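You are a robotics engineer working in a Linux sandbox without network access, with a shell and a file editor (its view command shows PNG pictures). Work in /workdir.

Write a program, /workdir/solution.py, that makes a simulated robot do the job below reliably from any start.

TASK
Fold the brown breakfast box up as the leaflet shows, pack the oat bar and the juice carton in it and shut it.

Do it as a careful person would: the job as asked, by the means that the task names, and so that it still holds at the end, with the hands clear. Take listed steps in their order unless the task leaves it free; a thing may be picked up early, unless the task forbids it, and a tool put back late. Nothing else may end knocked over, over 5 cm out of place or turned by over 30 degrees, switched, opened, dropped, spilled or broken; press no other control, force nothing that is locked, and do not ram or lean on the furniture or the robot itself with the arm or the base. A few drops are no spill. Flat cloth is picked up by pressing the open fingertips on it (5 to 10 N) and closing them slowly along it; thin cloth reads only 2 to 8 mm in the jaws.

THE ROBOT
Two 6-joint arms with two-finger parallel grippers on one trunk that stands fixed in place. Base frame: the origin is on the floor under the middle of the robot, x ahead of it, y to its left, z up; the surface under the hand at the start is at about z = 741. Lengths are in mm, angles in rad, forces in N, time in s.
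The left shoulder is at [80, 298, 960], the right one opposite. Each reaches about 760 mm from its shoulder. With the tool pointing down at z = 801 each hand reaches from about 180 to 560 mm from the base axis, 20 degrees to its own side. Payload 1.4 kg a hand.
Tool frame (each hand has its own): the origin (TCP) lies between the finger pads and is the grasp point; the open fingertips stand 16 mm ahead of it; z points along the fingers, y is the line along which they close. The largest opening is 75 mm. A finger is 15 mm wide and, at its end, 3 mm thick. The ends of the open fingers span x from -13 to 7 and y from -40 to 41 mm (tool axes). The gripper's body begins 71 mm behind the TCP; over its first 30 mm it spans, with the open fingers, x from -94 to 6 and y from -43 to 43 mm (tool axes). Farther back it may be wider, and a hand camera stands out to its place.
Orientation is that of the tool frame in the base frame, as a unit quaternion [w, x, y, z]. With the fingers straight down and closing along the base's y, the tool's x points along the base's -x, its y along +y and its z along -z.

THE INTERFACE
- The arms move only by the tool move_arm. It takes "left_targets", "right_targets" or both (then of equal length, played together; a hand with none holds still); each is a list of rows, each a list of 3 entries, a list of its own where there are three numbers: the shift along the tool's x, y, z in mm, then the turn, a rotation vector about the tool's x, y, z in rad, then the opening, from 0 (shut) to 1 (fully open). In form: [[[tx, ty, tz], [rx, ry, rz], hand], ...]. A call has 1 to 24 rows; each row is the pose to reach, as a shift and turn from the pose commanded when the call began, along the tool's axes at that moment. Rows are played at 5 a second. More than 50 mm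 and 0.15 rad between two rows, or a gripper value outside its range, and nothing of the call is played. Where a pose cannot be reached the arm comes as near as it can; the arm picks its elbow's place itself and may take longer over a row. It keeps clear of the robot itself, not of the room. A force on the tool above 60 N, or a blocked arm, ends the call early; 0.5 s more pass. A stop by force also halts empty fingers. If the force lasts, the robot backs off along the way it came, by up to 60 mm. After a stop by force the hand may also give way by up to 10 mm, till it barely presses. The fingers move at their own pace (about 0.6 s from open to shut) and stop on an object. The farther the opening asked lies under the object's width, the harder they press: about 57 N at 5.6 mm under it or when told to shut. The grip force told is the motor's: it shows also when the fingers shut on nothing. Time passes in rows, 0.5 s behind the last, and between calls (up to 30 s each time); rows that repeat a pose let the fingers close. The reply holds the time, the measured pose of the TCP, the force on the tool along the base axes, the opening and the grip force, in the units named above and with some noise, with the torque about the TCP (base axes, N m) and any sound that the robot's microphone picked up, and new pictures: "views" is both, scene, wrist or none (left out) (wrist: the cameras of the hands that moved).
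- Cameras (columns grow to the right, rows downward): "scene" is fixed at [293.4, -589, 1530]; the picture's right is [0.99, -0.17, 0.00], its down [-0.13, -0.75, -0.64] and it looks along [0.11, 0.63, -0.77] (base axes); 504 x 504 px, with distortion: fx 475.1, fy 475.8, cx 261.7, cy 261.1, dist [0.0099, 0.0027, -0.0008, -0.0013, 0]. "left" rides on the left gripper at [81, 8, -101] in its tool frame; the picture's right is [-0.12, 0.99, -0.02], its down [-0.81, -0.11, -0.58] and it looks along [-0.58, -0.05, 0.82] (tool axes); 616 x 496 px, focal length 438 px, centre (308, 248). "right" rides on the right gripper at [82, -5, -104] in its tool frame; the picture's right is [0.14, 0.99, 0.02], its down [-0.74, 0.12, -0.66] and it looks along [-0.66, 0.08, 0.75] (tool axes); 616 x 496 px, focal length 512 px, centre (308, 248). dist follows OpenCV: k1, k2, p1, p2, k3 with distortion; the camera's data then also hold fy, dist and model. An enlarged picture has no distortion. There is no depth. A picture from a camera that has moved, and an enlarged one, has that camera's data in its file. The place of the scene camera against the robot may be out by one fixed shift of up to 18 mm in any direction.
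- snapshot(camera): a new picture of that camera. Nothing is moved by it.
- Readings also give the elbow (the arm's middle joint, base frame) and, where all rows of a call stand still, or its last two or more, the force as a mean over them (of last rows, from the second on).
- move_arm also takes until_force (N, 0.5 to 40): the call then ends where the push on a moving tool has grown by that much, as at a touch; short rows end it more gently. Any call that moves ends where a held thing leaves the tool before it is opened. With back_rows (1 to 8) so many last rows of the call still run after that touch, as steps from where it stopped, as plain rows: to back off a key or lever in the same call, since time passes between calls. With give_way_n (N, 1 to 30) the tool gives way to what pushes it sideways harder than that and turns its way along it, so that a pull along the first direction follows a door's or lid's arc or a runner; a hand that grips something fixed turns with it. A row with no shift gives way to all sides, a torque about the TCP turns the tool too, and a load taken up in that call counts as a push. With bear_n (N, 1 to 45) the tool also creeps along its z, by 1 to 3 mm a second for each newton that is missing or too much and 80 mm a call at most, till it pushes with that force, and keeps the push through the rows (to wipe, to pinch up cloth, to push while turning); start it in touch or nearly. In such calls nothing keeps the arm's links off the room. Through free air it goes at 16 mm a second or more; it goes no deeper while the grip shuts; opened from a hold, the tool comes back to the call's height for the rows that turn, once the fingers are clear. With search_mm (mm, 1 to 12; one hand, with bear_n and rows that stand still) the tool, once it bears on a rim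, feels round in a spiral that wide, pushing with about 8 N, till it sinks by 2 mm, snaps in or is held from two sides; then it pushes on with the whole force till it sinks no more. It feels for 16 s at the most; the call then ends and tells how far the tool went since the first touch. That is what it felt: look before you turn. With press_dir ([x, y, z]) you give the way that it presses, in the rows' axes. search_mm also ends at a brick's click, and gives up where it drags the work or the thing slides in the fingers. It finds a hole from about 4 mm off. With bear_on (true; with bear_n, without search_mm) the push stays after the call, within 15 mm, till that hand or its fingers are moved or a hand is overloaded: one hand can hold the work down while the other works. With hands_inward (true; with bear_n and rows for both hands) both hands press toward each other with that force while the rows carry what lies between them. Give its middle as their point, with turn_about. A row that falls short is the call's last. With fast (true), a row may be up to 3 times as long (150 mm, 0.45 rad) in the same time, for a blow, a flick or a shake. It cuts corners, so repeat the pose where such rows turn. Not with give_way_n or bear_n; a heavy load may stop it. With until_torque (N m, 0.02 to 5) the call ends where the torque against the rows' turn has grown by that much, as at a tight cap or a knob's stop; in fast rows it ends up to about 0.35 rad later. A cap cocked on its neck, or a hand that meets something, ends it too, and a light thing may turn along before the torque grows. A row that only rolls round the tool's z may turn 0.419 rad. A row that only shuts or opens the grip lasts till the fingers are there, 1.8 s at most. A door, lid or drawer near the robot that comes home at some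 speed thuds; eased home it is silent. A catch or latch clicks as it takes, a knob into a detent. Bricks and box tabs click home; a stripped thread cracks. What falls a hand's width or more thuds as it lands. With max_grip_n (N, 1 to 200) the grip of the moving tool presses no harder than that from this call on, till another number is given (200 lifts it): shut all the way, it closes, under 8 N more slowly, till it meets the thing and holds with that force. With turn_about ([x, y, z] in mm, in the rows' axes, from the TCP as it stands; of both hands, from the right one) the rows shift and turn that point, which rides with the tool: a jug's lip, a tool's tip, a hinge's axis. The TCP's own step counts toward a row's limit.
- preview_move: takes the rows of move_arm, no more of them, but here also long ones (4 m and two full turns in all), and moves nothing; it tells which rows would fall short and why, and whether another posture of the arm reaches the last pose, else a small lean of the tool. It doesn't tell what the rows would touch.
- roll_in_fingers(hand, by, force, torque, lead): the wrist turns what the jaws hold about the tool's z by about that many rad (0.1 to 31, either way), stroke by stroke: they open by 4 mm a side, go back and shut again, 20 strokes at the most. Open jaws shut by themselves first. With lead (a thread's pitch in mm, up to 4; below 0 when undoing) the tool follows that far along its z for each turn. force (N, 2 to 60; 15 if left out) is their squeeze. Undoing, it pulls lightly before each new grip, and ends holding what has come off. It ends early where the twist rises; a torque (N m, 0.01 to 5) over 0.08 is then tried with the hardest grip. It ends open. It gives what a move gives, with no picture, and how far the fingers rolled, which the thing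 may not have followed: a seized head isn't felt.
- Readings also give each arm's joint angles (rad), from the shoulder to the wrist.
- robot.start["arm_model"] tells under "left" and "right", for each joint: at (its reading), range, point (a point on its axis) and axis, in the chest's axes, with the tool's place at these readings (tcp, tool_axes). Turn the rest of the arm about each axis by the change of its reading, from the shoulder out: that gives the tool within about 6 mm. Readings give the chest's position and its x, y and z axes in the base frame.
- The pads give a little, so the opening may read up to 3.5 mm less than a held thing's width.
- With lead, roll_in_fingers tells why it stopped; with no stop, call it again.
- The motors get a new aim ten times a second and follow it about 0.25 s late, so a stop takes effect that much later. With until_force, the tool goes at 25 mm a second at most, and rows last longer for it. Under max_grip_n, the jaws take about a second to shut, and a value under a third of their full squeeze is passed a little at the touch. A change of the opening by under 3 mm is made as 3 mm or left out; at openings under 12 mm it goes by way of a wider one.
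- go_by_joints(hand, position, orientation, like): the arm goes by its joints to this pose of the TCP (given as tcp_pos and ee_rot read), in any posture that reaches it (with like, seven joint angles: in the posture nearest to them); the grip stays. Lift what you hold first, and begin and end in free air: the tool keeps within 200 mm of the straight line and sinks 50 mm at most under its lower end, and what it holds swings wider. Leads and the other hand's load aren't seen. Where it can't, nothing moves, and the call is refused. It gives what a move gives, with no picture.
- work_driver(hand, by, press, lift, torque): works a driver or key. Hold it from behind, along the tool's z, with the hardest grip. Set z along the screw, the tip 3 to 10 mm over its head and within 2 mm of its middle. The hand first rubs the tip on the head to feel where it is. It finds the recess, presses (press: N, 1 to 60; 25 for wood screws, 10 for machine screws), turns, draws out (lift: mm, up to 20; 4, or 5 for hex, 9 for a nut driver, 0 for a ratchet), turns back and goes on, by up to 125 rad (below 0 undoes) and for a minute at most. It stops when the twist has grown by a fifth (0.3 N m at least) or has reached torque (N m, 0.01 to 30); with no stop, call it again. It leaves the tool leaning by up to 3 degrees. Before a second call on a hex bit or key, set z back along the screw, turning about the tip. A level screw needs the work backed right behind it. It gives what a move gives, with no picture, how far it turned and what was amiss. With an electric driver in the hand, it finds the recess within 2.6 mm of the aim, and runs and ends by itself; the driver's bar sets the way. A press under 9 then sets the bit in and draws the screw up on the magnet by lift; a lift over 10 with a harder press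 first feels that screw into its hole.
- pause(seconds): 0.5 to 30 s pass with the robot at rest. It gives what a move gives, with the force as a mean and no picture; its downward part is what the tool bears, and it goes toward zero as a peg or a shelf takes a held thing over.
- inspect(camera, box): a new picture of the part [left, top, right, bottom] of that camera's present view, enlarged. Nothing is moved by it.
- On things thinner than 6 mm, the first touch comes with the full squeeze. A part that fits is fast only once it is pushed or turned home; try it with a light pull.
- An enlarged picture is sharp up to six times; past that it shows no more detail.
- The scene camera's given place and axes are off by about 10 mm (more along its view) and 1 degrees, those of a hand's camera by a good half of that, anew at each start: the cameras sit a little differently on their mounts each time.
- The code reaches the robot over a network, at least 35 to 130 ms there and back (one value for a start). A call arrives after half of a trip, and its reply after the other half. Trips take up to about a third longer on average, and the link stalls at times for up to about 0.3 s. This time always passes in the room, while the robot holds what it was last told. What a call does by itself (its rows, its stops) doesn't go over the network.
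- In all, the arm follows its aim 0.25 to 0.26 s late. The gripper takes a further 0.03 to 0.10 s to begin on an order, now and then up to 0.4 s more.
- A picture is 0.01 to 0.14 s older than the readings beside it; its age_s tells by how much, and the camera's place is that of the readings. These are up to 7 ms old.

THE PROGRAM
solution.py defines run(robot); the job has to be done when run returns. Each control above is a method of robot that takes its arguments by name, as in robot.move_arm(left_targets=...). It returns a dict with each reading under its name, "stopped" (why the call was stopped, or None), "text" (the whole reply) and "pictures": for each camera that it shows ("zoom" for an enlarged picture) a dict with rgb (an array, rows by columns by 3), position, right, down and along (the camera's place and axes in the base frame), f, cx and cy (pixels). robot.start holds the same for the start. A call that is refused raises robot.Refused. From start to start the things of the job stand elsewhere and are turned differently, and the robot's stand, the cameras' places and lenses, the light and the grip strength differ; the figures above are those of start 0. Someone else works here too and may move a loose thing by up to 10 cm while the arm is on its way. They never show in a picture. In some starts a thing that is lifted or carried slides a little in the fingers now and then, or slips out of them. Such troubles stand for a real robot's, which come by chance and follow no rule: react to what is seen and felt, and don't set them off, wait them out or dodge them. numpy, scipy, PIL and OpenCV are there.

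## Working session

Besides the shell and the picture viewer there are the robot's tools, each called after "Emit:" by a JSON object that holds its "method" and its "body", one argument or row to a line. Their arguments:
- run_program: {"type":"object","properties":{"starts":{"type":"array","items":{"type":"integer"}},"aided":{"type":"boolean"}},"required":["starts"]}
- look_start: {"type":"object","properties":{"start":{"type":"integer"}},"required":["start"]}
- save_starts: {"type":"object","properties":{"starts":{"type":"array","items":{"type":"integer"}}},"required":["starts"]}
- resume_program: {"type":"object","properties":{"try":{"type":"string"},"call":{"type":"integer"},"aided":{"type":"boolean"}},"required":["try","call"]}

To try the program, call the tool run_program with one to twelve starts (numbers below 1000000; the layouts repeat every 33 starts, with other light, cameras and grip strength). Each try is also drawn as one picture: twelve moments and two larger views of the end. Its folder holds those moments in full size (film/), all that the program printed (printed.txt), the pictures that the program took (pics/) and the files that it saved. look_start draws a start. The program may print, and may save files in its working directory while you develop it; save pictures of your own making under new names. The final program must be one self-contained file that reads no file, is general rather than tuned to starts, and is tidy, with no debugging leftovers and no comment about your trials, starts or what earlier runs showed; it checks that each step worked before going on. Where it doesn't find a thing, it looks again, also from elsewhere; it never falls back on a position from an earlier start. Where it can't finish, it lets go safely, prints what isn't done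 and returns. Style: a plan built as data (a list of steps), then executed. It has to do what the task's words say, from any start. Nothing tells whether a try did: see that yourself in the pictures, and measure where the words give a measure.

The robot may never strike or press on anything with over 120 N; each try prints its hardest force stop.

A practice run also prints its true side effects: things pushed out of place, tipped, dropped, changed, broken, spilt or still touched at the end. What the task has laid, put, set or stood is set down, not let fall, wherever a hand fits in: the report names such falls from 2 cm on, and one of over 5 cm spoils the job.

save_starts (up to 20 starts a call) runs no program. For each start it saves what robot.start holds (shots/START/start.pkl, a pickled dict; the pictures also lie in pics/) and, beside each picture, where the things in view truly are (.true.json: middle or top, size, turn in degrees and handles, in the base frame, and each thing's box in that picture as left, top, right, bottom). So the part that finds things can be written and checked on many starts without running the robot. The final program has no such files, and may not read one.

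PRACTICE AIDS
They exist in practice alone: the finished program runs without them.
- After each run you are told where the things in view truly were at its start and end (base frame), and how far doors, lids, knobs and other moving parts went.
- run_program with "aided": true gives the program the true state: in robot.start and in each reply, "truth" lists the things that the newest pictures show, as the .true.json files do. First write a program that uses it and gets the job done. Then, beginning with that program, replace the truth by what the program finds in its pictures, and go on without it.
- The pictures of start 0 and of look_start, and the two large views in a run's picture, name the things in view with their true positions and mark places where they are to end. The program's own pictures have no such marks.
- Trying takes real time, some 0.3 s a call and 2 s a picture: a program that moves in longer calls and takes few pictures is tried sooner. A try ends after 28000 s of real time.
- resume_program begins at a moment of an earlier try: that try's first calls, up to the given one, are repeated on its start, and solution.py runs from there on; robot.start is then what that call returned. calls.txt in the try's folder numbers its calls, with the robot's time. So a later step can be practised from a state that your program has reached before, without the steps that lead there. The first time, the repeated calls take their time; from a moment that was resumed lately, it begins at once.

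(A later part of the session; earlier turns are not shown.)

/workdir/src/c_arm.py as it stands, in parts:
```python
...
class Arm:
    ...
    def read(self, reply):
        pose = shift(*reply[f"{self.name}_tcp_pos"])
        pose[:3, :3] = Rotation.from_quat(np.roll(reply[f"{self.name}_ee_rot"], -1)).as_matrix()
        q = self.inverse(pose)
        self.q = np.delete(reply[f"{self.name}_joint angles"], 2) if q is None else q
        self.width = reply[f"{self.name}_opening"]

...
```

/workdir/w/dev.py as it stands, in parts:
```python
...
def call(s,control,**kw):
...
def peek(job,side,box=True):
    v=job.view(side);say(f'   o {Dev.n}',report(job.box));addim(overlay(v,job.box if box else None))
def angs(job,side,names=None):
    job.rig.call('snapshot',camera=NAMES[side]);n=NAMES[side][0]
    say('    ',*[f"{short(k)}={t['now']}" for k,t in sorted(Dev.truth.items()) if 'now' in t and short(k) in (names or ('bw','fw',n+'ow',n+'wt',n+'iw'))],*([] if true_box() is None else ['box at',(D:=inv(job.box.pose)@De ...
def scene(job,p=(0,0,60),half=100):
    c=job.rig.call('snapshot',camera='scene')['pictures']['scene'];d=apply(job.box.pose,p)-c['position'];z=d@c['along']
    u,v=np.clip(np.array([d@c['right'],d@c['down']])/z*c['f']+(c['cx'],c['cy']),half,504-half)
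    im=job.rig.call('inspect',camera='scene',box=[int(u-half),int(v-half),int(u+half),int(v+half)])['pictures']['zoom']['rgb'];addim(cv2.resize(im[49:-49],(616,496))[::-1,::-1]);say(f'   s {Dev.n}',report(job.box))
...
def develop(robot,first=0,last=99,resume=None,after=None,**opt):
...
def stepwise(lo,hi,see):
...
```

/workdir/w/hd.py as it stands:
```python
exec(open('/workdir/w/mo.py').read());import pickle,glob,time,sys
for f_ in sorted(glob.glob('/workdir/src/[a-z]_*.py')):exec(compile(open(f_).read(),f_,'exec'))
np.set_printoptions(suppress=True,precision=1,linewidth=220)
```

Emit:
{"method": "run_program", "body": {
  "starts": [0,2,5,8,9,10],
  "aided": true
}}

```text
start 0: the program ran to its end; ended at 731 s after 298 calls; force stops 0; side effects: togo back is still touched; togo left back ear is still touched; picture: runs/101_start0/film.png
truly, at the start (base frame, mm): brown breakfast box middle [417.0, 68.0, 742.0], turned -146.0 degrees; oat bar middle [366.0, -306.0, 750.0], turned 132.0 degrees; brown breakfast box inside top [420.0, 65.0, 744.0], turned -146.0 degrees; juice carton middle [366.0, 344.0, 756.0], turned 84.0 degrees; brown breakfast box right back ear middle [361.0, -90.0, 742.0], turned to 0.0 degrees (shut 90.0, open 0.0); brown breakfast box right outer wall middle [299.0, -11.0, 742.0], turned to 0.0 degrees (shut 90.0, open 0.0); brown breakfast box right wall top middle [267.0, -32.0, 742.0], turned to 0.0 degrees (shut 90.0, open 0.0); brown breakfast box right inner wall middle [236.0, -53.0, 742.0], turned to 0.0 degrees (shut 90.0, open 0.0); brown breakfast box front wall middle [361.0, 152.0, 742.0], turned to 0.0 degrees (shut 90.0, open 0.0); brown breakfast box left front ear middle [474.0, 226.0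, 742.0], turned to -0.0 degrees (shut 90.0, open 0.0); brown breakfast box right lid wing middle [427.0, -168.0, 742.0], turned to 0.0 degrees (shut 90.0, open 0.0); brown breakfast box back wall middle [474.0, -16.0, 742.0], turned to -0.0 degrees (shut 90.0, open 0.0); brown breakfast box right front ear middle [250.0, 76.0, 742.0], turned to -0.0 degrees (shut 90.0, open 0.0); brown breakfast box left outer wall middle [536.0, 148.0, 742.0], turned to 0.0 degrees (shut 90.0, open 0.0); brown breakfast box lid middle [529.0, -99.0, 742.0], turned to 0.0 degrees (shut 90.0, open 0.0); brown breakfast box left wall top middle [568.0, 169.0, 742.0], turned to 0.0 degrees (shut 90.0, open 0.0)
truly, at the end (base frame, mm): brown breakfast box middle [466.0, -33.0, 742.0], turned -87.0 degrees; oat bar middle [582.0, -343.0, 750.0], turned 175.0 degrees; brown breakfast box inside top [470.0, -32.0, 744.0], turned -87.0 degrees; juice carton middle [587.0, 328.0, 756.0], turned 93.0 degrees; brown breakfast box left back ear middle [529.0, 106.0, 775.0], turned to 0.5 degrees (shut 90.0, open 0.0); brown breakfast box left lid wing middle [540.0, 94.0, 877.0], turned to 0.1 degrees (shut 90.0, open 0.0); brown breakfast box right lid wing middle [552.0, -152.0, 877.0], turned to 0.0 degrees (shut 90.0, open 0.0); brown breakfast box left outer wall middle [459.0, 110.0, 742.0], turned to 0.3 degrees (shut 90.0, open 0.0); brown breakfast box back wall middle [536.0, -29.0, 777.0], turned to 84.3 degrees (shut 90.0, open 0.0); brown breakfast box right inner wall middle [475.0, -208.0, 800.0], turned to 21.5 degrees (shut 90.0, open 0.0); brown breakfast box left wall top middle [457.0, 148.0, 743.0], turned to 1.2 degrees (shut 90.0, open 0.0); brown breakfast box lid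 middle [546.0, -29.0, 875.0], turned to -0.1 degrees (shut 90.0, open 0.0); brown breakfast box right front ear middle [434.0, -142.0, 776.0], turned to 83.9 degrees (shut 90.0, open 0.0); brown breakfast box right back ear middle [511.0, -136.0, 778.0], turned to 88.6 degrees (shut 90.0, open 0.0); brown breakfast box right wall top middle [475.0, -209.0, 763.0], turned to 56.1 degrees (shut 90.0, open 0.0); brown breakfast box left inner wall middle [456.0, 185.0, 744.0], turned to 1.2 degrees (shut 90.0, open 0.0)
truly, parts that move: brown breakfast box right back ear turns from 90 (shut) to 0 (open) degrees: 0 at the start, 0 to 148.9 on the way, 88.6 at the end; brown breakfast box right outer wall turns from 90 (shut) to 0 (open) degrees: 0 at the start, -1.3 to 91.3 on the way, 14.9 at the end; brown breakfast box right wall top turns from 90 (shut) to 0 (open) degrees: 0 at the start, 0 to 98.9 on the way, 56.1 at the end; brown breakfast box right inner wall turns from 90 (shut) to 0 (open) degrees: 0 at the start, 0 to 45.5 on the way, 21.5 at the end; brown breakfast box front wall turns from 90 (shut) to 0 (open) degrees: 0 at the start, -1.1 to 147.9 on the way, 88 at the end; brown breakfast box left front ear turns from 90 (shut) to 0 (open) degrees: -0 at the start, -24.4 to 1.3 on the way, -9.5 at the end; brown breakfast box right lid wing turns from 90 (shut) to 0 (open) degrees: 0 at the start, 0 to 0 on the way, 0 at the end; brown breakfast box back wall turns from 90 (shut) to 0 (open) degrees: -0 at the start, -0 to 98.4 on the way, 84.3 at the end
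Could not roll the right side wall over its ears (attempt 1): the inner wall does not roll in.
Could not roll the right side wall over its ears (attempt 2): the inner wall does not roll in.
Could not roll the right side wall over its ears (attempt 3): the tabs did not click.
TROUBLE 298 could not roll the right side wall over its ears ['carry_out:45']

start 2: the program ran to its end; ended at 1319 s after 585 calls; force stops 0; side effects: none; picture: runs/101_start2/film.png
truly, at the start (base frame, mm): brown breakfast box middle [425.0, 88.0, 751.0], turned -68.0 degrees; oat bar middle [495.0, 384.0, 758.0], turned -23.0 degrees; brown breakfast box inside top [429.0, 89.0, 752.0], turned -68.0 degrees; juice carton middle [586.0, -228.0, 763.0], turned -35.0 degrees; brown breakfast box left inner wall middle [345.0, 290.0, 751.0], turned to 0.0 degrees (shut 90.0, open 0.0); brown breakfast box left wall top middle [359.0, 256.0, 751.0], turned to 0.0 degrees (shut 90.0, open 0.0); brown breakfast box left outer wall middle [373.0, 221.0, 751.0], turned to 0.0 degrees (shut 90.0, open 0.0); brown breakfast box left front ear middle [283.0, 176.0, 751.0], turned to -0.0 degrees (shut 90.0, open 0.0); brown breakfast box left back ear middle [468.0, 250.0, 751.0], turned to 0.0 degrees (shut 90.0, open 0.0); brown breakfast box right front ear middle [382.0, -75.0, 751.0], turned to -0.0 degrees (shut 90.0, open 0.0)
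truly, at the end (base frame, mm): brown breakfast box right wall top middle [452.0, -104.0, 820.0], turned to 85.3 degrees (shut 90.0, open 0.0); brown breakfast box left wall top middle [429.0, 105.0, 820.0], turned to 84.7 degrees (shut 90.0, open 0.0); brown breakfast box right lid wing middle [451.0, -97.0, 791.0], turned to 89.1 degrees (shut 90.0, open 0.0); brown breakfast box right front ear middle [415.0, -108.0, 784.0], turned to 89.6 degrees (shut 90.0, open 0.0); brown breakfast box right inner wall middle [452.0, -101.0, 786.0], turned to 94.1 degrees (shut 90.0, open 0.0); brown breakfast box right outer wall middle [452.0, -108.0, 785.0], turned to 89.6 degrees (shut 90.0, open 0.0); brown breakfast box left lid wing middle [430.0, 97.0, 791.0], turned to 89.1 degrees (shut 90.0, open 0.0); brown breakfast box lid middle [441.0, 0.0, 817.0], turned to 91.0 degrees (shut 90.0, open 0.0); brown breakfast box left inner wall middle [429.0, 101.0, 786.0], turned to 94.7 degrees (shut 90.0, open 0.0); brown breakfast box left outer wall middle [428.0, 108.0, 785.0], turned to 89.6 degrees (shut 90.0, open 0.0); brown breakfast box front wall middle [374.0, -7.0, 785.0], turned to 89.3 degrees (shut 90.0, open 0.0); brown breakfast box tuck flap middle [377.0, -7.0, 784.0], turned to 88.7 degrees (shut 90.0, open 0.0); brown breakfast box back wall middle [506.0, 7.0, 785.0], turned to 91.1 degrees (shut 90.0, open 0.0)
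truly, parts that move: brown breakfast box left inner wall turns from 90 (shut) to 0 (open) degrees: 0 at the start, 0 to 108 on the way, 94.7 at the end; brown breakfast box left wall top turns from 90 (shut) to 0 (open) degrees: 0 at the start, 0 to 99.6 on the way, 84.7 at the end; brown breakfast box left outer wall turns from 90 (shut) to 0 (open) degrees: 0 at the start, -0.8 to 90.3 on the way, 89.6 at the end; brown breakfast box left front ear turns from 90 (shut) to 0 (open) degrees: -0 at the start, -74.5 to 144.1 on the way, 89.6 at the end; brown breakfast box left back ear turns from 90 (shut) to 0 (open) degrees: 0 at the start, -2.2 to 139.2 on the way, 89.6 at the end; brown breakfast box right front ear turns from 90 (shut) to 0 (open) degrees: -0 at the start, -74.5 to 141.3 on the way, 89.6 at the end; brown breakfast box left lid wing turns from 90 (shut) to 0 (open) degrees: 0 at the start, 0 to 90.3 on the way, 89.1 at the end; brown breakfast box front wall turns from 90 (shut) to 0 (open) degrees: 0 at the start, -1.3 to 161.5 on the way, 89.3 at the end
Could not pack the oat bar (attempt 1): the oat bar has slipped.
done 2143s

start 5: the program ran to its end; ended at 1539 s after 645 calls; force stops 0; side effects: none; picture: runs/101_start5/film.png
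truly, at the start (base frame, mm): brown breakfast box middle [298.0, 51.0, 751.0], turned -116.0 degrees; oat bar middle [338.0, 349.0, 758.0], turned 143.0 degrees; brown breakfast box inside top [302.0, 49.0, 752.0], turned -116.0 degrees; juice carton middle [374.0, -335.0, 764.0], turned 155.0 degrees; brown breakfast box left outer wall middle [360.0, 179.0, 751.0], turned to 0.0 degrees (shut 90.0, open 0.0); brown breakfast box right back ear middle [329.0, -114.0, 751.0], turned to 0.0 degrees (shut 90.0, open 0.0); brown breakfast box left wall top middle [377.0, 213.0, 751.0], turned to 0.0 degrees (shut 90.0, open 0.0); brown breakfast box left inner wall middle [393.0, 247.0, 751.0], turned to 0.0 degrees (shut 90.0, open 0.0); brown breakfast box right outer wall middle [236.0, -78.0, 751.0], turned to 0.0 degrees (shut 90.0, open 0.0); brown breakfast box right wall top middle [219.0, -112.0, 751.0], turned to 0.0 degrees (shut 90.0, open 0.0); brown breakfast box left front ear middle [267.0, 216.0, 751.0], turned to -0.0 degrees (shut 90.0, open 0.0); brown breakfast box left back ear middle [447.0, 129.0, 751.0], turned to 0.0 degrees (shut 90.0, open 0.0); brown breakfast box right inner wall middle [203.0, -146.0, 751.0], turned to 0.0 degrees (shut 90.0, open 0.0); brown breakfast box right lid wing middle [426.0, -148.0, 751.0], turned to 0.0 degrees (shut 90.0, open 0.0); brown breakfast box back wall middle [389.0, 7.0, 751.0], turned to -0.0 degrees (shut 90.0, open 0.0); brown breakfast box front wall middle [207.0, 94.0, 751.0], turned to 0.0 degrees (shut 90.0, open 0.0)
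truly, at the end (base frame, mm): brown breakfast box left wall top middle [452.0, 112.0, 820.0], turned to 82.8 degrees (shut 90.0, open 0.0); brown breakfast box right wall top middle [444.0, -98.0, 820.0], turned to 80.7 degrees (shut 90.0, open 0.0); brown breakfast box left front ear middle [415.0, 113.0, 784.0], turned to 89.6 degrees (shut 90.0, open 0.0); brown breakfast box left lid wing middle [452.0, 104.0, 791.0], turned to 89.1 degrees (shut 90.0, open 0.0); brown breakfast box left inner wall middle [452.0, 108.0, 787.0], turned to 96.6 degrees (shut 90.0, open 0.0); brown breakfast box left outer wall middle [452.0, 115.0, 785.0], turned to 89.6 degrees (shut 90.0, open 0.0); brown breakfast box lid middle [448.0, 7.0, 817.0], turned to 90.9 degrees (shut 90.0, open 0.0); brown breakfast box right lid wing middle [445.0, -91.0, 791.0], turned to 89.2 degrees (shut 90.0, open 0.0); brown breakfast box right inner wall middle [444.0, -95.0, 787.0], turned to 98.6 degrees (shut 90.0, open 0.0); brown breakfast box right front ear middle [407.0, -97.0, 784.0], turned to 89.6 degrees (shut 90.0, open 0.0); brown breakfast box right outer wall middle [444.0, -102.0, 785.0], turned to 89.7 degrees (shut 90.0, open 0.0); brown breakfast box front wall middle [381.0, 9.0, 785.0], turned to 89.2 degrees (shut 90.0, open 0.0); brown breakfast box tuck flap middle [384.0, 9.0, 784.0], turned to 88.7 degrees (shut 90.0, open 0.0); brown breakfast box back wall middle [514.0, 4.0, 785.0], turned to 91.1 degrees (shut 90.0, open 0.0); leaflet middle [784.0, 40.0, 882.0], turned -92.0 degrees
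truly, parts that move: brown breakfast box left outer wall turns from 90 (shut) to 0 (open) degrees: 0 at the start, -1.1 to 90.3 on the way, 89.6 at the end; brown breakfast box right back ear turns from 90 (shut) to 0 (open) degrees: 0 at the start, 0 to 141.8 on the way, 89.6 at the end; brown breakfast box left wall top turns from 90 (shut) to 0 (open) degrees: 0 at the start, -0.1 to 99.1 on the way, 82.8 at the end; brown breakfast box left inner wall turns from 90 (shut) to 0 (open) degrees: 0 at the start, 0 to 102.5 on the way, 96.6 at the end; brown breakfast box right outer wall turns from 90 (shut) to 0 (open) degrees: 0 at the start, -1.1 to 90.4 on the way, 89.7 at the end; brown breakfast box right wall top turns from 90 (shut) to 0 (open) degrees: 0 at the start, 0 to 93.4 on the way, 80.7 at the end; brown breakfast box left front ear turns from 90 (shut) to 0 (open) degrees: -0 at the start, -76.5 to 146.6 on the way, 89.6 at the end; brown breakfast box left back ear turns from 90 (shut) to 0 (open) degrees: 0 at the start, -0.8 to 139.6 on the way, 89.6 at the end
Could not square the blank (attempt 1): the blank does not slide into place.
done 2208s

start 8: the program ran to its end; ended at 1296 s after 556 calls; force stops 0; side effects: none; picture: runs/101_start8/film.png
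truly, at the start (base frame, mm): brown breakfast box middle [368.0, 199.0, 748.0], turned -149.0 degrees; oat bar middle [274.0, 440.0, 756.0], turned -49.0 degrees; brown breakfast box inside top [370.0, 196.0, 750.0], turned -149.0 degrees; juice carton middle [326.0, -316.0, 761.0], turned -115.0 degrees; brown breakfast box front wall middle [316.0, 285.0, 748.0], turned to 0.0 degrees (shut 90.0, open 0.0); brown breakfast box left front ear middle [432.0, 354.0, 748.0], turned to -0.0 degrees (shut 90.0, open 0.0); brown breakfast box right front ear middle [201.0, 214.0, 748.0], turned to -0.0 degrees (shut 90.0, open 0.0); brown breakfast box left outer wall middle [490.0, 273.0, 748.0], turned to 0.0 degrees (shut 90.0, open 0.0); brown breakfast box right outer wall middle [246.0, 125.0, 748.0], turned to 0.0 degrees (shut 90.0, open 0.0); brown breakfast box left wall top middle [523.0, 293.0, 748.0], turned to 0.0 degrees (shut 90.0, open 0.0); brown breakfast box back wall middle [421.0, 113.0, 748.0], turned to -0.0 degrees (shut 90.0, open 0.0); brown breakfast box right wall top middle [214.0, 105.0, 748.0], turned to 0.0 degrees (shut 90.0, open 0.0); brown breakfast box left inner wall middle [555.0, 312.0, 748.0], turned to 0.0 degrees (shut 90.0, open 0.0); brown breakfast box left back ear middle [535.0, 184.0, 748.0], turned to 0.0 degrees (shut 90.0, open 0.0); brown breakfast box right inner wall middle [182.0, 86.0, 748.0], turned to 0.0 degrees (shut 90.0, open 0.0); brown breakfast box lid middle [472.0, 28.0, 748.0], turned to 0.0 degrees (shut 90.0, open 0.0)
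truly, at the end (base frame, mm): brown breakfast box right wall top middle [469.0, -96.0, 818.0], turned to 82.7 degrees (shut 90.0, open 0.0); brown breakfast box left wall top middle [444.0, 113.0, 817.0], turned to 94.5 degrees (shut 90.0, open 0.0); brown breakfast box right lid wing middle [468.0, -88.0, 789.0], turned to 89.2 degrees (shut 90.0, open 0.0); brown breakfast box right inner wall middle [469.0, -92.0, 784.0], turned to 96.6 degrees (shut 90.0, open 0.0); brown breakfast box right outer wall middle [469.0, -99.0, 783.0], turned to 89.6 degrees (shut 90.0, open 0.0); brown breakfast box lid middle [457.0, 9.0, 815.0], turned to 91.0 degrees (shut 90.0, open 0.0); brown breakfast box left lid wing middle [445.0, 105.0, 789.0], turned to 89.1 degrees (shut 90.0, open 0.0); brown breakfast box left inner wall middle [445.0, 109.0, 783.0], turned to 84.9 degrees (shut 90.0, open 0.0); brown breakfast box left outer wall middle [444.0, 116.0, 783.0], turned to 89.6 degrees (shut 90.0, open 0.0); brown breakfast box front wall middle [390.0, 1.0, 782.0], turned to 89.3 degrees (shut 90.0, open 0.0); brown breakfast box tuck flap middle [393.0, 1.0, 781.0], turned to 88.6 degrees (shut 90.0, open 0.0); brown breakfast box back wall middle [522.0, 16.0, 783.0], turned to 91.0 degrees (shut 90.0, open 0.0); leaflet middle [746.0, -19.0, 879.0], turned -92.0 degrees
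truly, parts that move: brown breakfast box front wall turns from 90 (shut) to 0 (open) degrees: 0 at the start, -1.6 to 146.2 on the way, 89.3 at the end; brown breakfast box left front ear turns from 90 (shut) to 0 (open) degrees: -0 at the start, -19.3 to 143.7 on the way, 89.6 at the end; brown breakfast box right front ear turns from 90 (shut) to 0 (open) degrees: -0 at the start, -20.2 to 143.1 on the way, 89.6 at the end; brown breakfast box left outer wall turns from 90 (shut) to 0 (open) degrees: 0 at the start, -1.3 to 90.4 on the way, 89.6 at the end; brown breakfast box right outer wall turns from 90 (shut) to 0 (open) degrees: 0 at the start, -0.7 to 91.4 on the way, 89.6 at the end; brown breakfast box left wall top turns from 90 (shut) to 0 (open) degrees: 0 at the start, 0 to 99.5 on the way, 94.5 at the end; brown breakfast box back wall turns from 90 (shut) to 0 (open) degrees: -0 at the start, -0 to 97.2 on the way, 91 at the end; brown breakfast box right wall top turns from 90 (shut) to 0 (open) degrees: 0 at the start, 0 to 88.7 on the way, 82.7 at the end
Could not roll the right side wall over its ears (attempt 1): the inner wall does not roll in.
done 2078s

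start 9: the program ran to its end; ended at 1194 s after 528 calls; force stops 0; side effects: none; picture: runs/101_start9/film.png
truly, at the start (base frame, mm): brown breakfast box middle [447.0, 127.0, 738.0], turned -131.0 degrees; oat bar middle [456.0, 507.0, 745.0], turned -110.0 degrees; brown breakfast box inside top [450.0, 124.0, 739.0], turned -131.0 degrees; juice carton middle [432.0, -228.0, 752.0], turned -33.0 degrees; brown breakfast box front wall middle [371.0, 194.0, 738.0], turned to 0.0 degrees (shut 90.0, open 0.0); brown breakfast box right front ear middle [283.0, 92.0, 738.0], turned to -0.0 degrees (shut 90.0, open 0.0); brown breakfast box left front ear middle [461.0, 294.0, 738.0], turned to -0.0 degrees (shut 90.0, open 0.0); brown breakfast box right outer wall middle [352.0, 20.0, 738.0], turned to 0.0 degrees (shut 90.0, open 0.0); brown breakfast box left outer wall middle [542.0, 234.0, 738.0], turned to 0.0 degrees (shut 90.0, open 0.0); brown breakfast box right wall top middle [327.0, -9.0, 738.0], turned to 0.0 degrees (shut 90.0, open 0.0); brown breakfast box left wall top middle [567.0, 262.0, 738.0], turned to 0.0 degrees (shut 90.0, open 0.0); brown breakfast box back wall middle [523.0, 60.0, 738.0], turned to -0.0 degrees (shut 90.0, open 0.0); brown breakfast box right inner wall middle [302.0, -37.0, 738.0], turned to 0.0 degrees (shut 90.0, open 0.0); brown breakfast box left inner wall middle [591.0, 290.0, 738.0], turned to 0.0 degrees (shut 90.0, open 0.0); brown breakfast box right back ear middle [432.0, -40.0, 738.0], turned to 0.0 degrees (shut 90.0, open 0.0); brown breakfast box left back ear middle [611.0, 162.0, 738.0], turned to 0.0 degrees (shut 90.0, open 0.0)
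truly, at the end (base frame, mm): brown breakfast box right wall top middle [441.0, -113.0, 807.0], turned to 85.7 degrees (shut 90.0, open 0.0); brown breakfast box left wall top middle [437.0, 97.0, 807.0], turned to 83.6 degrees (shut 90.0, open 0.0); brown breakfast box right lid wing middle [441.0, -105.0, 779.0], turned to 89.1 degrees (shut 90.0, open 0.0); brown breakfast box right front ear middle [404.0, -114.0, 771.0], turned to 89.6 degrees (shut 90.0, open 0.0); brown breakfast box right inner wall middle [441.0, -109.0, 773.0], turned to 93.7 degrees (shut 90.0, open 0.0); brown breakfast box right outer wall middle [441.0, -116.0, 772.0], turned to 89.6 degrees (shut 90.0, open 0.0); brown breakfast box left lid wing middle [437.0, 90.0, 779.0], turned to 89.1 degrees (shut 90.0, open 0.0); brown breakfast box left inner wall middle [437.0, 94.0, 773.0], turned to 95.7 degrees (shut 90.0, open 0.0); brown breakfast box lid middle [439.0, -8.0, 805.0], turned to 90.4 degrees (shut 90.0, open 0.0); brown breakfast box left outer wall middle [437.0, 101.0, 772.0], turned to 89.6 degrees (shut 90.0, open 0.0); brown breakfast box tuck flap middle [375.0, -9.0, 772.0], turned to 89.3 degrees (shut 90.0, open 0.0); brown breakfast box front wall middle [372.0, -9.0, 772.0], turned to 89.2 degrees (shut 90.0, open 0.0); brown breakfast box back wall middle [505.0, -7.0, 772.0], turned to 91.1 degrees (shut 90.0, open 0.0)
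truly, parts that move: brown breakfast box front wall turns from 90 (shut) to 0 (open) degrees: 0 at the start, -0.5 to 159.7 on the way, 89.2 at the end; brown breakfast box right front ear turns from 90 (shut) to 0 (open) degrees: -0 at the start, -66 to 139.6 on the way, 89.6 at the end; brown breakfast box left front ear turns from 90 (shut) to 0 (open) degrees: -0 at the start, -66 to 143 on the way, 89.6 at the end; brown breakfast box right outer wall turns from 90 (shut) to 0 (open) degrees: 0 at the start, -0.9 to 90.4 on the way, 89.6 at the end; brown breakfast box left outer wall turns from 90 (shut) to 0 (open) degrees: 0 at the start, -0.9 to 90.3 on the way, 89.6 at the end; brown breakfast box right wall top turns from 90 (shut) to 0 (open) degrees: 0 at the start, 0 to 98.2 on the way, 85.7 at the end; brown breakfast box left wall top turns from 90 (shut) to 0 (open) degrees: 0 at the start, 0 to 99.4 on the way, 83.6 at the end; brown breakfast box back wall turns from 90 (shut) to 0 (open) degrees: -0 at the start, -0 to 95.8 on the way, 91.1 at the end
done 1936s

start 10: the program ran to its end; ended at 1219 s after 533 calls; force stops 0; side effects: none; picture: runs/101_start10/film.png
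truly, at the start (base frame, mm): brown breakfast box middle [376.0, -82.0, 734.0], turned -31.0 degrees; oat bar middle [482.0, 293.0, 741.0], turned -29.0 degrees; brown breakfast box inside top [378.0, -78.0, 736.0], turned -31.0 degrees; juice carton middle [363.0, -406.0, 747.0], turned -59.0 degrees; brown breakfast box left back ear middle [311.0, 73.0, 734.0], turned to 0.0 degrees (shut 90.0, open 0.0); brown breakfast box left lid wing middle [373.0, 154.0, 734.0], turned to 0.0 degrees (shut 90.0, open 0.0); brown breakfast box left outer wall middle [253.0, -9.0, 734.0], turned to -0.0 degrees (shut 90.0, open 0.0); brown breakfast box left wall top middle [221.0, 11.0, 734.0], turned to -0.0 degrees (shut 90.0, open 0.0); brown breakfast box back wall middle [428.0, 5.0, 734.0], turned to -0.0 degrees (shut 90.0, open 0.0); brown breakfast box left inner wall middle [189.0, 30.0, 734.0], turned to -0.0 degrees (shut 90.0, open 0.0); brown breakfast box front wall middle [325.0, -168.0, 734.0], turned to 0.0 degrees (shut 90.0, open 0.0); brown breakfast box lid middle [479.0, 91.0, 734.0], turned to 0.0 degrees (shut 90.0, open 0.0); brown breakfast box left front ear middle [209.0, -98.0, 734.0], turned to -0.0 degrees (shut 90.0, open 0.0); brown breakfast box right front ear middle [441.0, -236.0, 734.0], turned to -0.0 degrees (shut 90.0, open 0.0); brown breakfast box tuck flap middle [528.0, 173.0, 734.0], turned to -0.0 degrees (shut 90.0, open 0.0); brown breakfast box right outer wall middle [499.0, -155.0, 734.0], turned to 0.0 degrees (shut 90.0, open 0.0)
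truly, at the end (base frame, mm): brown breakfast box left wall top middle [423.0, 120.0, 803.0], turned to 93.9 degrees (shut 90.0, open 0.0); brown breakfast box right wall top middle [433.0, -90.0, 803.0], turned to 85.8 degrees (shut 90.0, open 0.0); brown breakfast box left lid wing middle [423.0, 113.0, 775.0], turned to 89.1 degrees (shut 90.0, open 0.0); brown breakfast box right front ear middle [396.0, -91.0, 768.0], turned to 89.6 degrees (shut 90.0, open 0.0); brown breakfast box right lid wing middle [432.0, -82.0, 775.0], turned to 89.1 degrees (shut 90.0, open 0.0); brown breakfast box left outer wall middle [423.0, 124.0, 769.0], turned to 89.6 degrees (shut 90.0, open 0.0); brown breakfast box left inner wall middle [423.0, 117.0, 769.0], turned to 85.5 degrees (shut 90.0, open 0.0); brown breakfast box right inner wall middle [432.0, -86.0, 770.0], turned to 93.6 degrees (shut 90.0, open 0.0); brown breakfast box lid middle [428.0, 15.0, 801.0], turned to 91.0 degrees (shut 90.0, open 0.0); brown breakfast box right outer wall middle [433.0, -93.0, 769.0], turned to 89.6 degrees (shut 90.0, open 0.0); brown breakfast box front wall middle [361.0, 12.0, 768.0], turned to 89.3 degrees (shut 90.0, open 0.0); brown breakfast box tuck flap middle [364.0, 12.0, 767.0], turned to 88.7 degrees (shut 90.0, open 0.0); brown breakfast box back wall middle [493.0, 18.0, 769.0], turned to 91.1 degrees (shut 90.0, open 0.0)
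truly, parts that move: brown breakfast box left back ear turns from 90 (shut) to 0 (open) degrees: 0 at the start, -0.9 to 138.2 on the way, 89.6 at the end; brown breakfast box left lid wing turns from 90 (shut) to 0 (open) degrees: 0 at the start, 0 to 90.2 on the way, 89.1 at the end; brown breakfast box left outer wall turns from 90 (shut) to 0 (open) degrees: -0 at the start, -1.2 to 90.4 on the way, 89.6 at the end; brown breakfast box left wall top turns from 90 (shut) to 0 (open) degrees: -0 at the start, -0 to 99.4 on the way, 93.9 at the end; brown breakfast box back wall turns from 90 (shut) to 0 (open) degrees: -0 at the start, -0.2 to 95.6 on the way, 91.1 at the end; brown breakfast box left inner wall turns from 90 (shut) to 0 (open) degrees: -0 at the start, -0 to 110 on the way, 85.5 at the end; brown breakfast box front wall turns from 90 (shut) to 0 (open) degrees: 0 at the start, -1.2 to 162 on the way, 89.3 at the end; brown breakfast box lid turns from 90 (shut) to 0 (open) degrees: 0 at the start, -2.7 to 91 on the way, 91 at the end
done 1949s
```

```bash
cd /workdir && w/tl 3
```

```text
101_start0 210:9 221:10 232:11 
237 r [100 15 117] e[-1. -0.9 1.3] f[-1.6 0.3 -1. ] w0.0
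238 r [83 15 52] e[-5. 18. 29.2] f[-3.4 3.8 -11.4] w57.4
239 r [92 15 32] e[-7.8 26.2 38.4] f[-2.5 4.2 -11.8] w36.0
RETRY 239 the inner wall does not roll in ['roll_side_wall:71']
--
252 r [100 15 117] e[-5. -4. 0.2] f[-0.3 -0.1 -0.3] w0.0
253 r [83 15 52] e[-20.7 12.1 29.5] f[-0.6 3.5 -10.2] w56.7
254 r [92 15 32] e[-24.6 14. 18.8] f[1.5 0.4 -4.6] w36.0
RETRY 254 the inner wall does not roll in ['roll_side_wall:71']
--
292 r [104 24 21] e[4.8 -11.5 -12.9] f[0.4 -3.1 -19.6] w13.6
293 r [104 24 110] e[0.1 -0.8 -4.6] f[-0.2 0.6 -0.1] w23.8
 # 298 0.68/332 moved [4.8 -14.6 -0.6] -1.9 ERR [-2.2 -0.4 0.8] -0.3 bw=88(84) rfe=90(84) row=90 rwt=90(56) riw=90(22)
RETRY 298 the tabs did not click ['roll_side_wall:83', 'seat_tabs:101']
101_start10 476:22 520:23 533:end 
101_start2 528:22 572:23 585:end 
343 l [-327 305 8] e[-0.4 1.2 0.4] f[0.2 0.2 -1. ] w40.3
 !! 344 ['stopped in row 8 (left hand): the held thing left the tool']
346 l [-34 20 33] e[-0.9 -2.1 1.9] f[0.8 0.8 -1.7] w0.0
RETRY 346 the oat bar has slipped ['pack:58', 'carry:25']
101_start5 588:22 632:23 645:end 
 # 187 0.96/407 moved [-22.1 -7.7 0. ] -12.9 ERR [0.1 0.5 0. ] 0.2
191 r [403 -61 782] e[-1. 6.2 0.4] f[0.5 -1. 0.8] w0.0 | l [274 212 782] e[1.2 -2.5 0.1] f[-0. 0.5 -0. ] w0.0
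 # 195 0.97/400 moved [-18.9 -9. 0. ] -11.3 ERR [0.1 0.4 0. ] 0.1
RETRY 195 the blank does not slide into place ['square_blank:214']
101_start8 499:22 543:23 556:end 
250 r [83 15 52] e[-5.8 17.6 30.9] f[-2.4 1.8 -8.5] w56.7
 !! 251 ['stopped in row 4 (right hand): the held thing left the tool']
252 r [92 15 32] e[-9.3 23.1 41.7] f[-3.4 7.3 -15.2] w34.3
RETRY 252 the inner wall does not roll in ['roll_side_wall:71']
101_start9 468:22 515:23 528:end 
```

```bash
cd /workdir && RUN=101_start0 w/lg '== 221' 'RETRY 239' | cut -c1-150; RUN=101_start8 w/lg '== .*11 roll' '== .*12 take' | cut -c1-150; for s in 2 5 9 10; do RUN=101_start$s w/lg '== .*11 roll' '== .*12 take' | grep -E '\[(83 15 52|92 15 32)'; RUN=101_start$s w/lg '== .*10 fold' '== .*11 roll' | grep '#'; done; w/ov 101_0:232-247 101_8:244-260
```

```text
101_start0
== 221: 10 fold the right front ear in
222 l [-88 73 57] e[-2.2 -0.5 -0. ] f[1.4 0.9 -3.3] w2.4
225 r [146 -104 20] e[1.3 -8.6 -4.2] f[-0.2 1. 0.3] w0.0
226 r [73 -41 22] e[2.3 5.2 -0.1] f[-0.2 -1.1 0.4] w0.0
228 r [177 -36 87] e[1.5 3.8 2.2] f[-0.3 -0.8 -0.5] w0.0
 # 232 0.95/490 moved [-1.3 1.1 0.5] -0.2 ERR [-0. -0.7 0.5] -0.1 t1 fw=82 rfe=86(84)
== 232: 11 roll the right side wall over its ears
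234 l [-94 71 59] e[-1.8 -0.3 4.6] f[1.7 1.3 -0.6] w2.4 | r [268 0 10] e[-0.6 -7.4 -6.3] f[-0.1 1. 0.9] w0.0
235 r [232 0 10] e[-1.7 -3.2 -0.2] f[0.3 0.9 0.4] w0.0
236 l [-86 71 56] e[-1.2 0.7 -0. ] f[0.5 -0.5 -7. ] w2.4 | r [225 0 30] e[1.6 -0.7 -3.4] f[0. -0.1 1.3] w0.0
237 r [100 15 117] e[-1. -0.9 1.3] f[-1.6 0.3 -1. ] w0.0
238 r [83 15 52] e[-5. 18. 29.2] f[-3.4 3.8 -11.4] w57.4
239 r [92 15 32] e[-7.8 26.2 38.4] f[-2.5 4.2 -11.8] w36.0
RETRY 239 the inner wall does not roll in ['roll_side_wall:71']
101_start8
== 244: 11 roll the right side wall over its ears
246 l [-94 71 58] e[-1.2 0.3 6.4] f[0.7 0.4 -0.7] w2.4 | r [268 0 10] e[-0.8 -3. -1.6] f[0.3 0.4 0.7] w0.0
247 r [232 0 10] e[-1.6 -1.1 1.4] f[0.2 0.7 -0.1] w0.0
248 l [-86 71 55] e[-0.5 0.7 0.7] f[0.3 -0.1 -6.7] w2.4 | r [225 0 30] e[1.7 -0.2 -2.7] f[-0.1 -0.1 1. ] w0.0
249 r [100 15 117] e[-1.9 -3.5 -2.4] f[-0.8 -0.2 0.1] w0.0
250 r [83 15 52] e[-5.8 17.6 30.9] f[-2.4 1.8 -8.5] w56.7
 !! 251 ['stopped in row 4 (right hand): the held thing left the tool']
252 r [92 15 32] e[-9.3 23.1 41.7] f[-3.4 7.3 -15.2] w34.3
RETRY 252 the inner wall does not roll in ['roll_side_wall:71']
253 r [82 38 74] e[1.9 1.2 1.2] f[-0.3 -0. -0.1] w48.3
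254 r [476 -94 873] e[2.9 -1. 0.3] f[-0.6 0.2 0.2] w48.3
255 l [-87 76 55] e[0.1 -0.3 0.1] f[-0.1 -0.1 -1. ] w2.4
 # 261 0.83/551 moved [2.1 4.3 -3.8] 0.9 ERR [0.5 -0.9 1.3] -0.2 rfe=64(85) row=50 rwt=0(8) riw=11(1)
263 l [-97 73 58] e[0.2 -0.8 3.1] f[-0. 0.3 0.5] w2.4 | r [268 0 10] e[-1.2 -4.5 -4.9] f[0.1 0.6 0.5] w0.0
264 r [232 0 10] e[-1.8 -1. -0.7] f[0.7 0.2 0.7] w0.0
265 l [-89 73 56] e[-0.2 -0.9 0.5] f[0.6 0.2 -7. ] w2.4 | r [225 0 30] e[-1.5 -0.2 -0.9] f[0.7 -0.6 0.4] w0.0
266 r [100 15 117] e[-2.1 -0.8 1.2] f[-1.2 0.3 -0.5] w0.0
267 r [83 15 52] e[-0.8 3.5 5.6] f[-2.1 1.7 -6.8] w57.0
268 r [92 15 32] e[-1.3 6.5 9.9] f[-1.9 2. -6.3] w34.6
 !! 269 ['stopped in row 2 (right hand): the held thing left the tool']
270 r [104 15 17] e[-2.3 10.7 14.6] f[-0.2 0.3 -4.5] w12.9
 !! 271 ['stopped in row 2 (right hand): the held thing left the tool']
272 l [-89 71 57] e[-2.6 0.3 -0.2] f[1.6 0.7 -3.4] w2.4
273 r [104 24 21] e[-0.7 -0. 1.6] f[-0. 0.4 -8.9] w20.3
274 r [104 24 21] e[1.7 0.7 3. ] f[-0.2 -0.7 -12.8] w8.8
275 r [104 24 21] e[1. 0.4 3. ] f[-0.1 -0.1 -13.5] w13.6
276 r [104 24 21] e[1.5 0.3 3.1] f[-0.3 0.3 -14.1] w8.8
277 r [104 24 21] e[0.3 -0.1 3. ] f[-0.1 0.3 -14.3] w13.6
278 r [104 24 21] e[2. 0.3 3. ] f[-0.3 0.2 -16.3] w9.1
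 !! 279 ['heard: click, click']
279 r [104 24 21] e[0.8 0.5 2.3] f[-0.2 0.2 -16.3] w14.0
280 r [104 24 110] e[-0.1 1.6 2.3] f[-0.2 0.2 -1. ] w24.1
 # 285 0.83/526 moved [3.5 0.4 -0. ] 0.1 ERR [0.7 -0.4 1.2] -0.3 fw=88 rfe=90(90) row=90(90) riw=90
== 285: 12 take the box by its right wall
255 r [83 15 52] e[2. -0.7 -0.2] f[-1.6 0.4 -4.3] w57.4
256 r [92 15 32] e[0.7 0.1 3.9] f[-1.7 1.4 -4. ] w35.9
 # 249 0.91/564 moved [-1.4 0.2 0.1] -0.3 ERR [-0.5 0.1 0.9] 0.1 fw=89(89) rfe=86(84)
367 r [83 15 52] e[0.7 0.8 -0.5] f[-1.1 -0.4 -3.5] w57.2
368 r [92 15 32] e[-0.4 2.5 4.8] f[-1.6 1.4 -4.1] w35.9
 # 361 0.94/488 moved [-1.2 -0.8 0.2] -0.3 ERR [-0.1 -0.6 1.7] -0.0 fw=91(90) rfe=86(84) lfe=-19(-44)
247 r [83 15 52] e[1.2 0.4 0.1] f[-1.4 0.5 -4.4] w57.2
248 r [92 15 32] e[0.6 1.3 6.7] f[-1.7 1.9 -4.9] w34.2
 # 241 0.90/499 moved [-1. -0.7 0.4] -0.2 ERR [-0.3 -0.7 0.7] -0.3 t1 fw=89 rfe=86(83)
246 r [83 15 52] e[1.4 3.4 4.1] f[-2. 0.9 -5.6] w57.4
247 r [92 15 32] e[0.3 4. 8.8] f[-2.4 2.8 -7. ] w34.7
 # 240 0.85/562 moved [-0.3 0.2 0.7] -0.4 ERR [-0.2 -0.2 0.5] -0.2 t2 fw=92(91) rfe=89(84)
```

View /workdir/w/m.png

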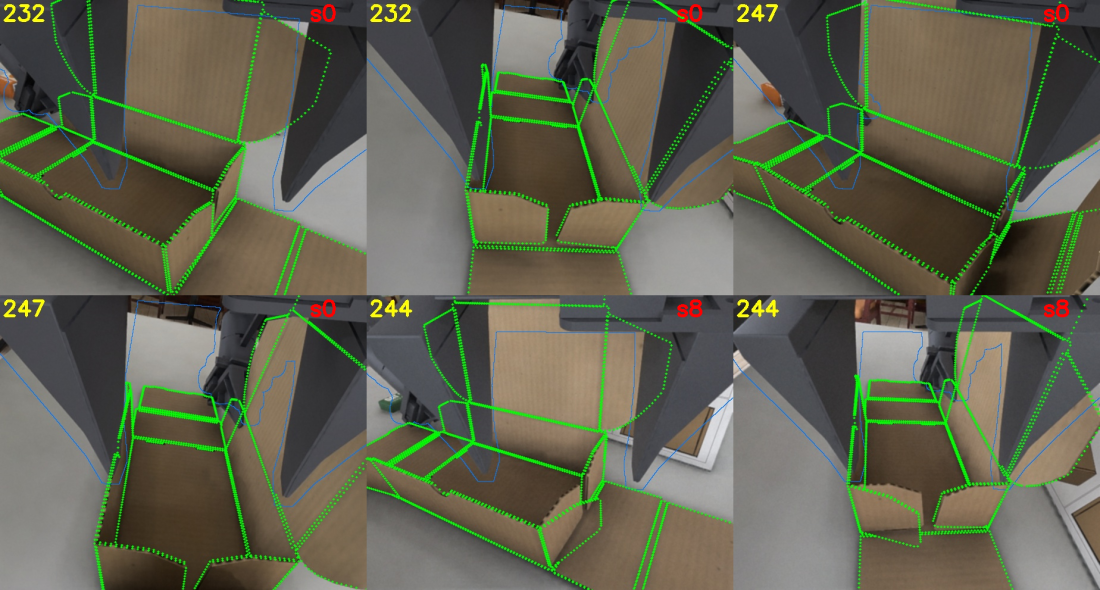

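```bash
cd /workdir && RUN=101_start8 w/lg '== .*8 crease' '== .*11 roll' | grep '#'; cat > solution.py <<'E'
exec(open('/workdir/w/dev.py').read())
TRIES=1
def see(job):
    angs(job,1,('bw','fw','row','rwt','riw','rfe','rbe'));peek(job,1,False);scene(job,(90,0,70),55)
def run(robot):develop(robot,first=11,last=12,resume=('101_start0',232),before=stepwise(3,3,see))
E
```

```text
 # 222 0.87/600 moved [1.2 8.3 0.5] 0.6 ERR [1. -0.9 -0.1] -0.0 fw=88(87) rfe=-4(-3) lfe=-6(-6)
 # 233 0.87/501 moved [-1.9 -3.9 1.8] 0.3 ERR [-0.7 -0.1 -0.3] 0.0 t2 bw=86(86) rbe=90(85)
 # 244 0.83/497 moved [0.1 0.8 2.2] -0.2 ERR [0.5 -0.5 1. ] -0.4 t2 fw=81 rfe=64(85) rbe=90(85)
```

Emit:
{"method": "resume_program", "body": {
  "try": "101_start0",
  "call": 232,
  "aided": true
}}

```text
start 0: the program ran to its end; ended at 621 s after 49 calls; force stops 0; side effects: togo back is still touched; togo left back ear is still touched; picture: runs/102_start0/film.png
truly, at the start (base frame, mm): brown breakfast box middle [417.0, 68.0, 742.0], turned -146.0 degrees; oat bar middle [366.0, -306.0, 750.0], turned 132.0 degrees; brown breakfast box inside top [420.0, 65.0, 744.0], turned -146.0 degrees; juice carton middle [366.0, 344.0, 756.0], turned 84.0 degrees; brown breakfast box right back ear middle [361.0, -90.0, 742.0], turned to 0.0 degrees (shut 90.0, open 0.0); brown breakfast box right outer wall middle [299.0, -11.0, 742.0], turned to 0.0 degrees (shut 90.0, open 0.0); brown breakfast box right wall top middle [267.0, -32.0, 742.0], turned to 0.0 degrees (shut 90.0, open 0.0); brown breakfast box right inner wall middle [236.0, -53.0, 742.0], turned to 0.0 degrees (shut 90.0, open 0.0); brown breakfast box front wall middle [361.0, 152.0, 742.0], turned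 to 0.0 degrees (shut 90.0, open 0.0); brown breakfast box left front ear middle [474.0, 226.0, 742.0], turned to -0.0 degrees (shut 90.0, open 0.0); brown breakfast box right lid wing middle [427.0, -168.0, 742.0], turned to 0.0 degrees (shut 90.0, open 0.0); brown breakfast box back wall middle [474.0, -16.0, 742.0], turned to -0.0 degrees (shut 90.0, open 0.0); brown breakfast box right front ear middle [250.0, 76.0, 742.0], turned to -0.0 degrees (shut 90.0, open 0.0); brown breakfast box left outer wall middle [536.0, 148.0, 742.0], turned to 0.0 degrees (shut 90.0, open 0.0); brown breakfast box lid middle [529.0, -99.0, 742.0], turned to 0.0 degrees (shut 90.0, open 0.0); brown breakfast box left wall top middle [568.0, 169.0, 742.0], turned to 0.0 degrees (shut 90.0, open 0.0)
truly, at the end (base frame, mm): brown breakfast box middle [475.0, -21.0, 742.0], turned -87.0 degrees; oat bar middle [582.0, -343.0, 750.0], turned 175.0 degrees; brown breakfast box inside top [479.0, -21.0, 744.0], turned -87.0 degrees; juice carton middle [587.0, 328.0, 756.0], turned 93.0 degrees; brown breakfast box left back ear middle [535.0, 117.0, 775.0], turned to 0.1 degrees (shut 90.0, open 0.0); brown breakfast box left lid wing middle [539.0, 106.0, 877.0], turned to 0.0 degrees (shut 90.0, open 0.0); brown breakfast box left outer wall middle [467.0, 122.0, 742.0], turned to 0.5 degrees (shut 90.0, open 0.0); brown breakfast box right lid wing middle [553.0, -140.0, 877.0], turned to 0.0 degrees (shut 90.0, open 0.0); brown breakfast box back wall middle [543.0, -17.0, 777.0], turned to 88.1 degrees (shut 90.0, open 0.0); brown breakfast box right wall top middle [481.0, -126.0, 811.0], turned to 88.1 degrees (shut 90.0, open 0.0); brown breakfast box left wall top middle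 [465.0, 160.0, 743.0], turned to 1.2 degrees (shut 90.0, open 0.0); brown breakfast box lid middle [546.0, -17.0, 876.0], turned to -0.1 degrees (shut 90.0, open 0.0); brown breakfast box right front ear middle [443.0, -128.0, 776.0], turned to 89.6 degrees (shut 90.0, open 0.0); brown breakfast box right outer wall middle [481.0, -129.0, 777.0], turned to 89.6 degrees (shut 90.0, open 0.0); brown breakfast box right inner wall middle [481.0, -122.0, 777.0], turned to 91.3 degrees (shut 90.0, open 0.0); brown breakfast box left inner wall middle [463.0, 197.0, 745.0], turned to 1.3 degrees (shut 90.0, open 0.0)
truly, parts that move: brown breakfast box right back ear turns from 90 (shut) to 0 (open) degrees: 0 at the start, 0 to 148.9 on the way, 89.6 at the end; brown breakfast box right outer wall turns from 90 (shut) to 0 (open) degrees: 0 at the start, -1.3 to 90.9 on the way, 89.6 at the end; brown breakfast box right wall top turns from 90 (shut) to 0 (open) degrees: 0 at the start, 0 to 98.7 on the way, 88.1 at the end; brown breakfast box right inner wall turns from 90 (shut) to 0 (open) degrees: 0 at the start, 0 to 107.8 on the way, 91.3 at the end; brown breakfast box front wall turns from 90 (shut) to 0 (open) degrees: 0 at the start, -1.1 to 147.9 on the way, 87.9 at the end; brown breakfast box left front ear turns from 90 (shut) to 0 (open) degrees: -0 at the start, -24.4 to 1.3 on the way, -9.5 at the end; brown breakfast box right lid wing turns from 90 (shut) to 0 (open) degrees: 0 at the start, 0 to 0 on the way, 0 at the end; brown breakfast box back wall turns from 90 (shut) to 0 (open) degrees: -0 at the start, -0 to 98.4 on the way, 88.1 at the end
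done 119s
```

```bash
cd /workdir && w/lg | grep -vE '^ [os] ' | cut -c1-130
```

```text
102_start0
== 232: 11 roll the right side wall over its ears
234 l [-94 71 59] e[-1.7 0.4 4.5] f[1.1 0.4 -0.6] w2.4 | r [268 0 10] e[-1.8 -8.6 -6.3] f[0.2 1.1 1. ] w0.0
235 r [232 0 10] e[-1.9 -3.6 -0.1] f[0.4 0.3 0.4] w0.0
236 l [-86 71 56] e[-1.1 0.7 -0.1] f[0.6 -0.3 -6.8] w2.4 | r [225 0 30] e[1.8 -0.8 -3.9] f[-0.1 -0.5 1.1] w0.0
237 r [100 15 117] e[-1. -0.6 1.5] f[-1.2 -0.3 -0.8] w0.0
238 r [102 15 100] e[-3.9 1.4 7.8] f[-0.9 -0.2 -2.1] w35.0
 bw=85.9 rbe=90.1 rfe=90.1 riw=14.0 row=90.4 rwt=17.0 box at [2.5 -1. -2.6] -0.2
243 r [105 15 83] e[-4. 0.7 8.4] f[-1.1 0.3 -2.7] w68.2
 bw=85.9 fw=81.4 riw=14.2 row=90.4 rwt=22.7 box at [2.1 -1.4 -2.6] -0.4
248 r [93 15 72] e[3.8 1.7 0.9] f[-2.3 0. -2.2] w68.2
 bw=85.7 fw=81.3 rfe=94.4 riw=13.0 row=90.9 rwt=33.4 box at [0.2 -0.7 -2.5] -0.6
253 r [86 15 67] e[3.1 1.8 -1.6] f[-1.7 -0.3 -2.6] w68.2
 bw=85.6 fw=81.3 rfe=94.5 riw=12.7 row=90.9 rwt=57.7 box at [-0. -0.7 -2.5] -0.4
258 r [82 15 59] e[1.7 1. -0. ] f[-2.1 0.9 -4.4] w64.4
 bw=85.6 fw=82.8 rbe=100.5 rfe=95.9 riw=12.9 row=90.9 rwt=76.3 box at [-0.2 -0.6 -2.5] -0.4
263 r [83 15 52] e[0.8 -0.2 -0.5] f[-1.4 0.5 -4.5] w57.4
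 bw=85.5 fw=84.8 rbe=96.2 rfe=95.1 riw=13.8 row=90.7 rwt=90.1 box at [-0.3 -1.4 -2.5] -0.5
268 r [92 15 32] e[0.7 3. 6.1] f[-1.9 1.7 -5.4] w34.3
 !! 269 ['stopped in row 2 (right hand): the held thing left the tool']
 !! 270 ['stopped in row 9 (right hand): the held thing left the tool']
271 r [104 15 17] e[0.2 8.6 10.8] f[-0.2 -0.7 -3. ] w11.2
272 l [-86 70 57] e[-3.1 1.2 -0.5] f[0.9 -0.4 -2.7] w2.4
273 r [105 24 21] e[-0. -1.5 -1.1] f[0.1 -0.6 -7.6] w20.3
274 r [105 24 21] e[2.7 -1.5 0.2] f[-0. -1.6 -11.7] w9.1
 !! 275 ['heard: click, click']
275 r [105 24 21] e[2. -2.5 -1.4] f[0.1 -1.5 -11.9] w14.0
276 r [104 24 110] e[-0.9 3.4 4.9] f[-0. -0. -0.7] w24.1
 # 281 0.92/492 moved [5.3 0. -0.8] 0.2 ERR [0.6 -0.6 1.7] -0.1 fw=88 rfe=90(90) row=90(90)
== 281: end
done 119s
```

View /workdir/w/m.png

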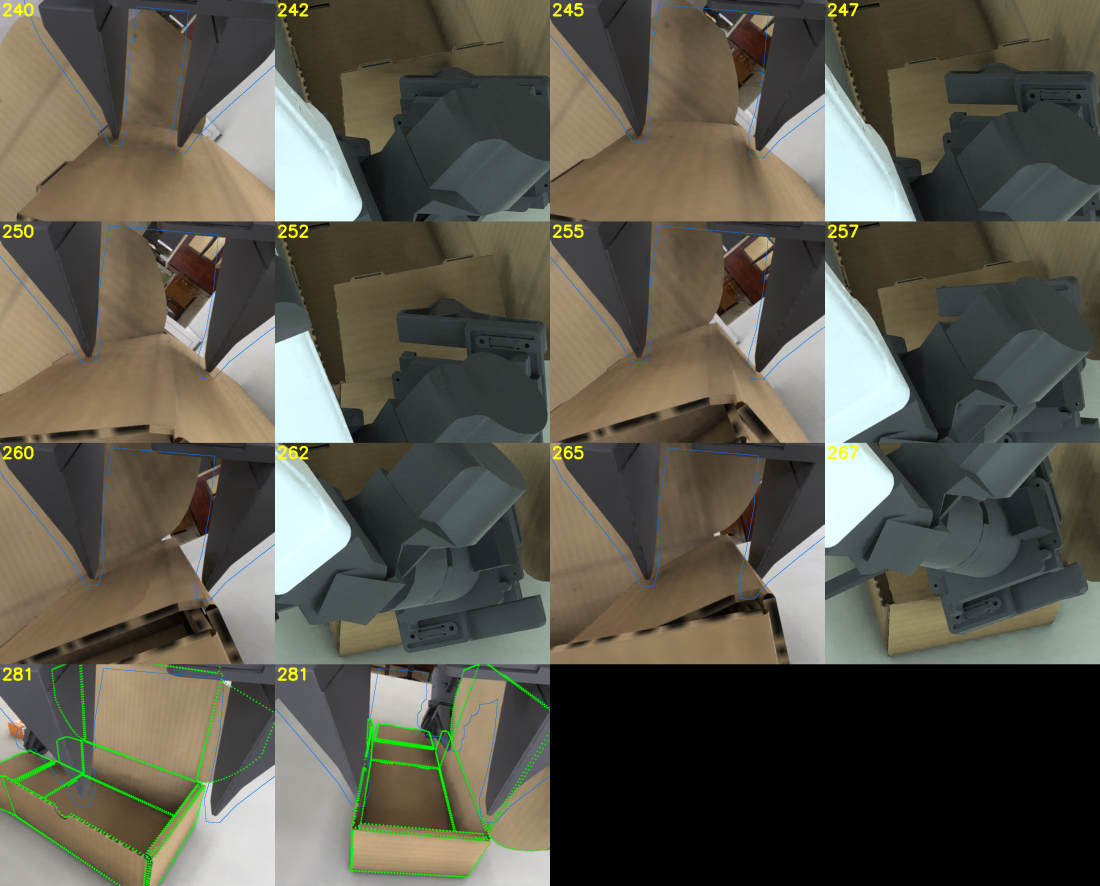

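```bash
cd /workdir && cat > solution.py <<'E'
exec(open('/workdir/w/dev.py').read())
TRIES=1
def see(job):
    job.rig.call('pause',seconds=.5);angs(job,1,('bw','fw','row','rwt','riw','rfe','rbe'));peek(job,1,False);scene(job,(90,0,90),55)
def run(robot):develop(robot,first=11,last=11,resume=('101_start0',232),after=see)
E
```

```text
(no output)
```

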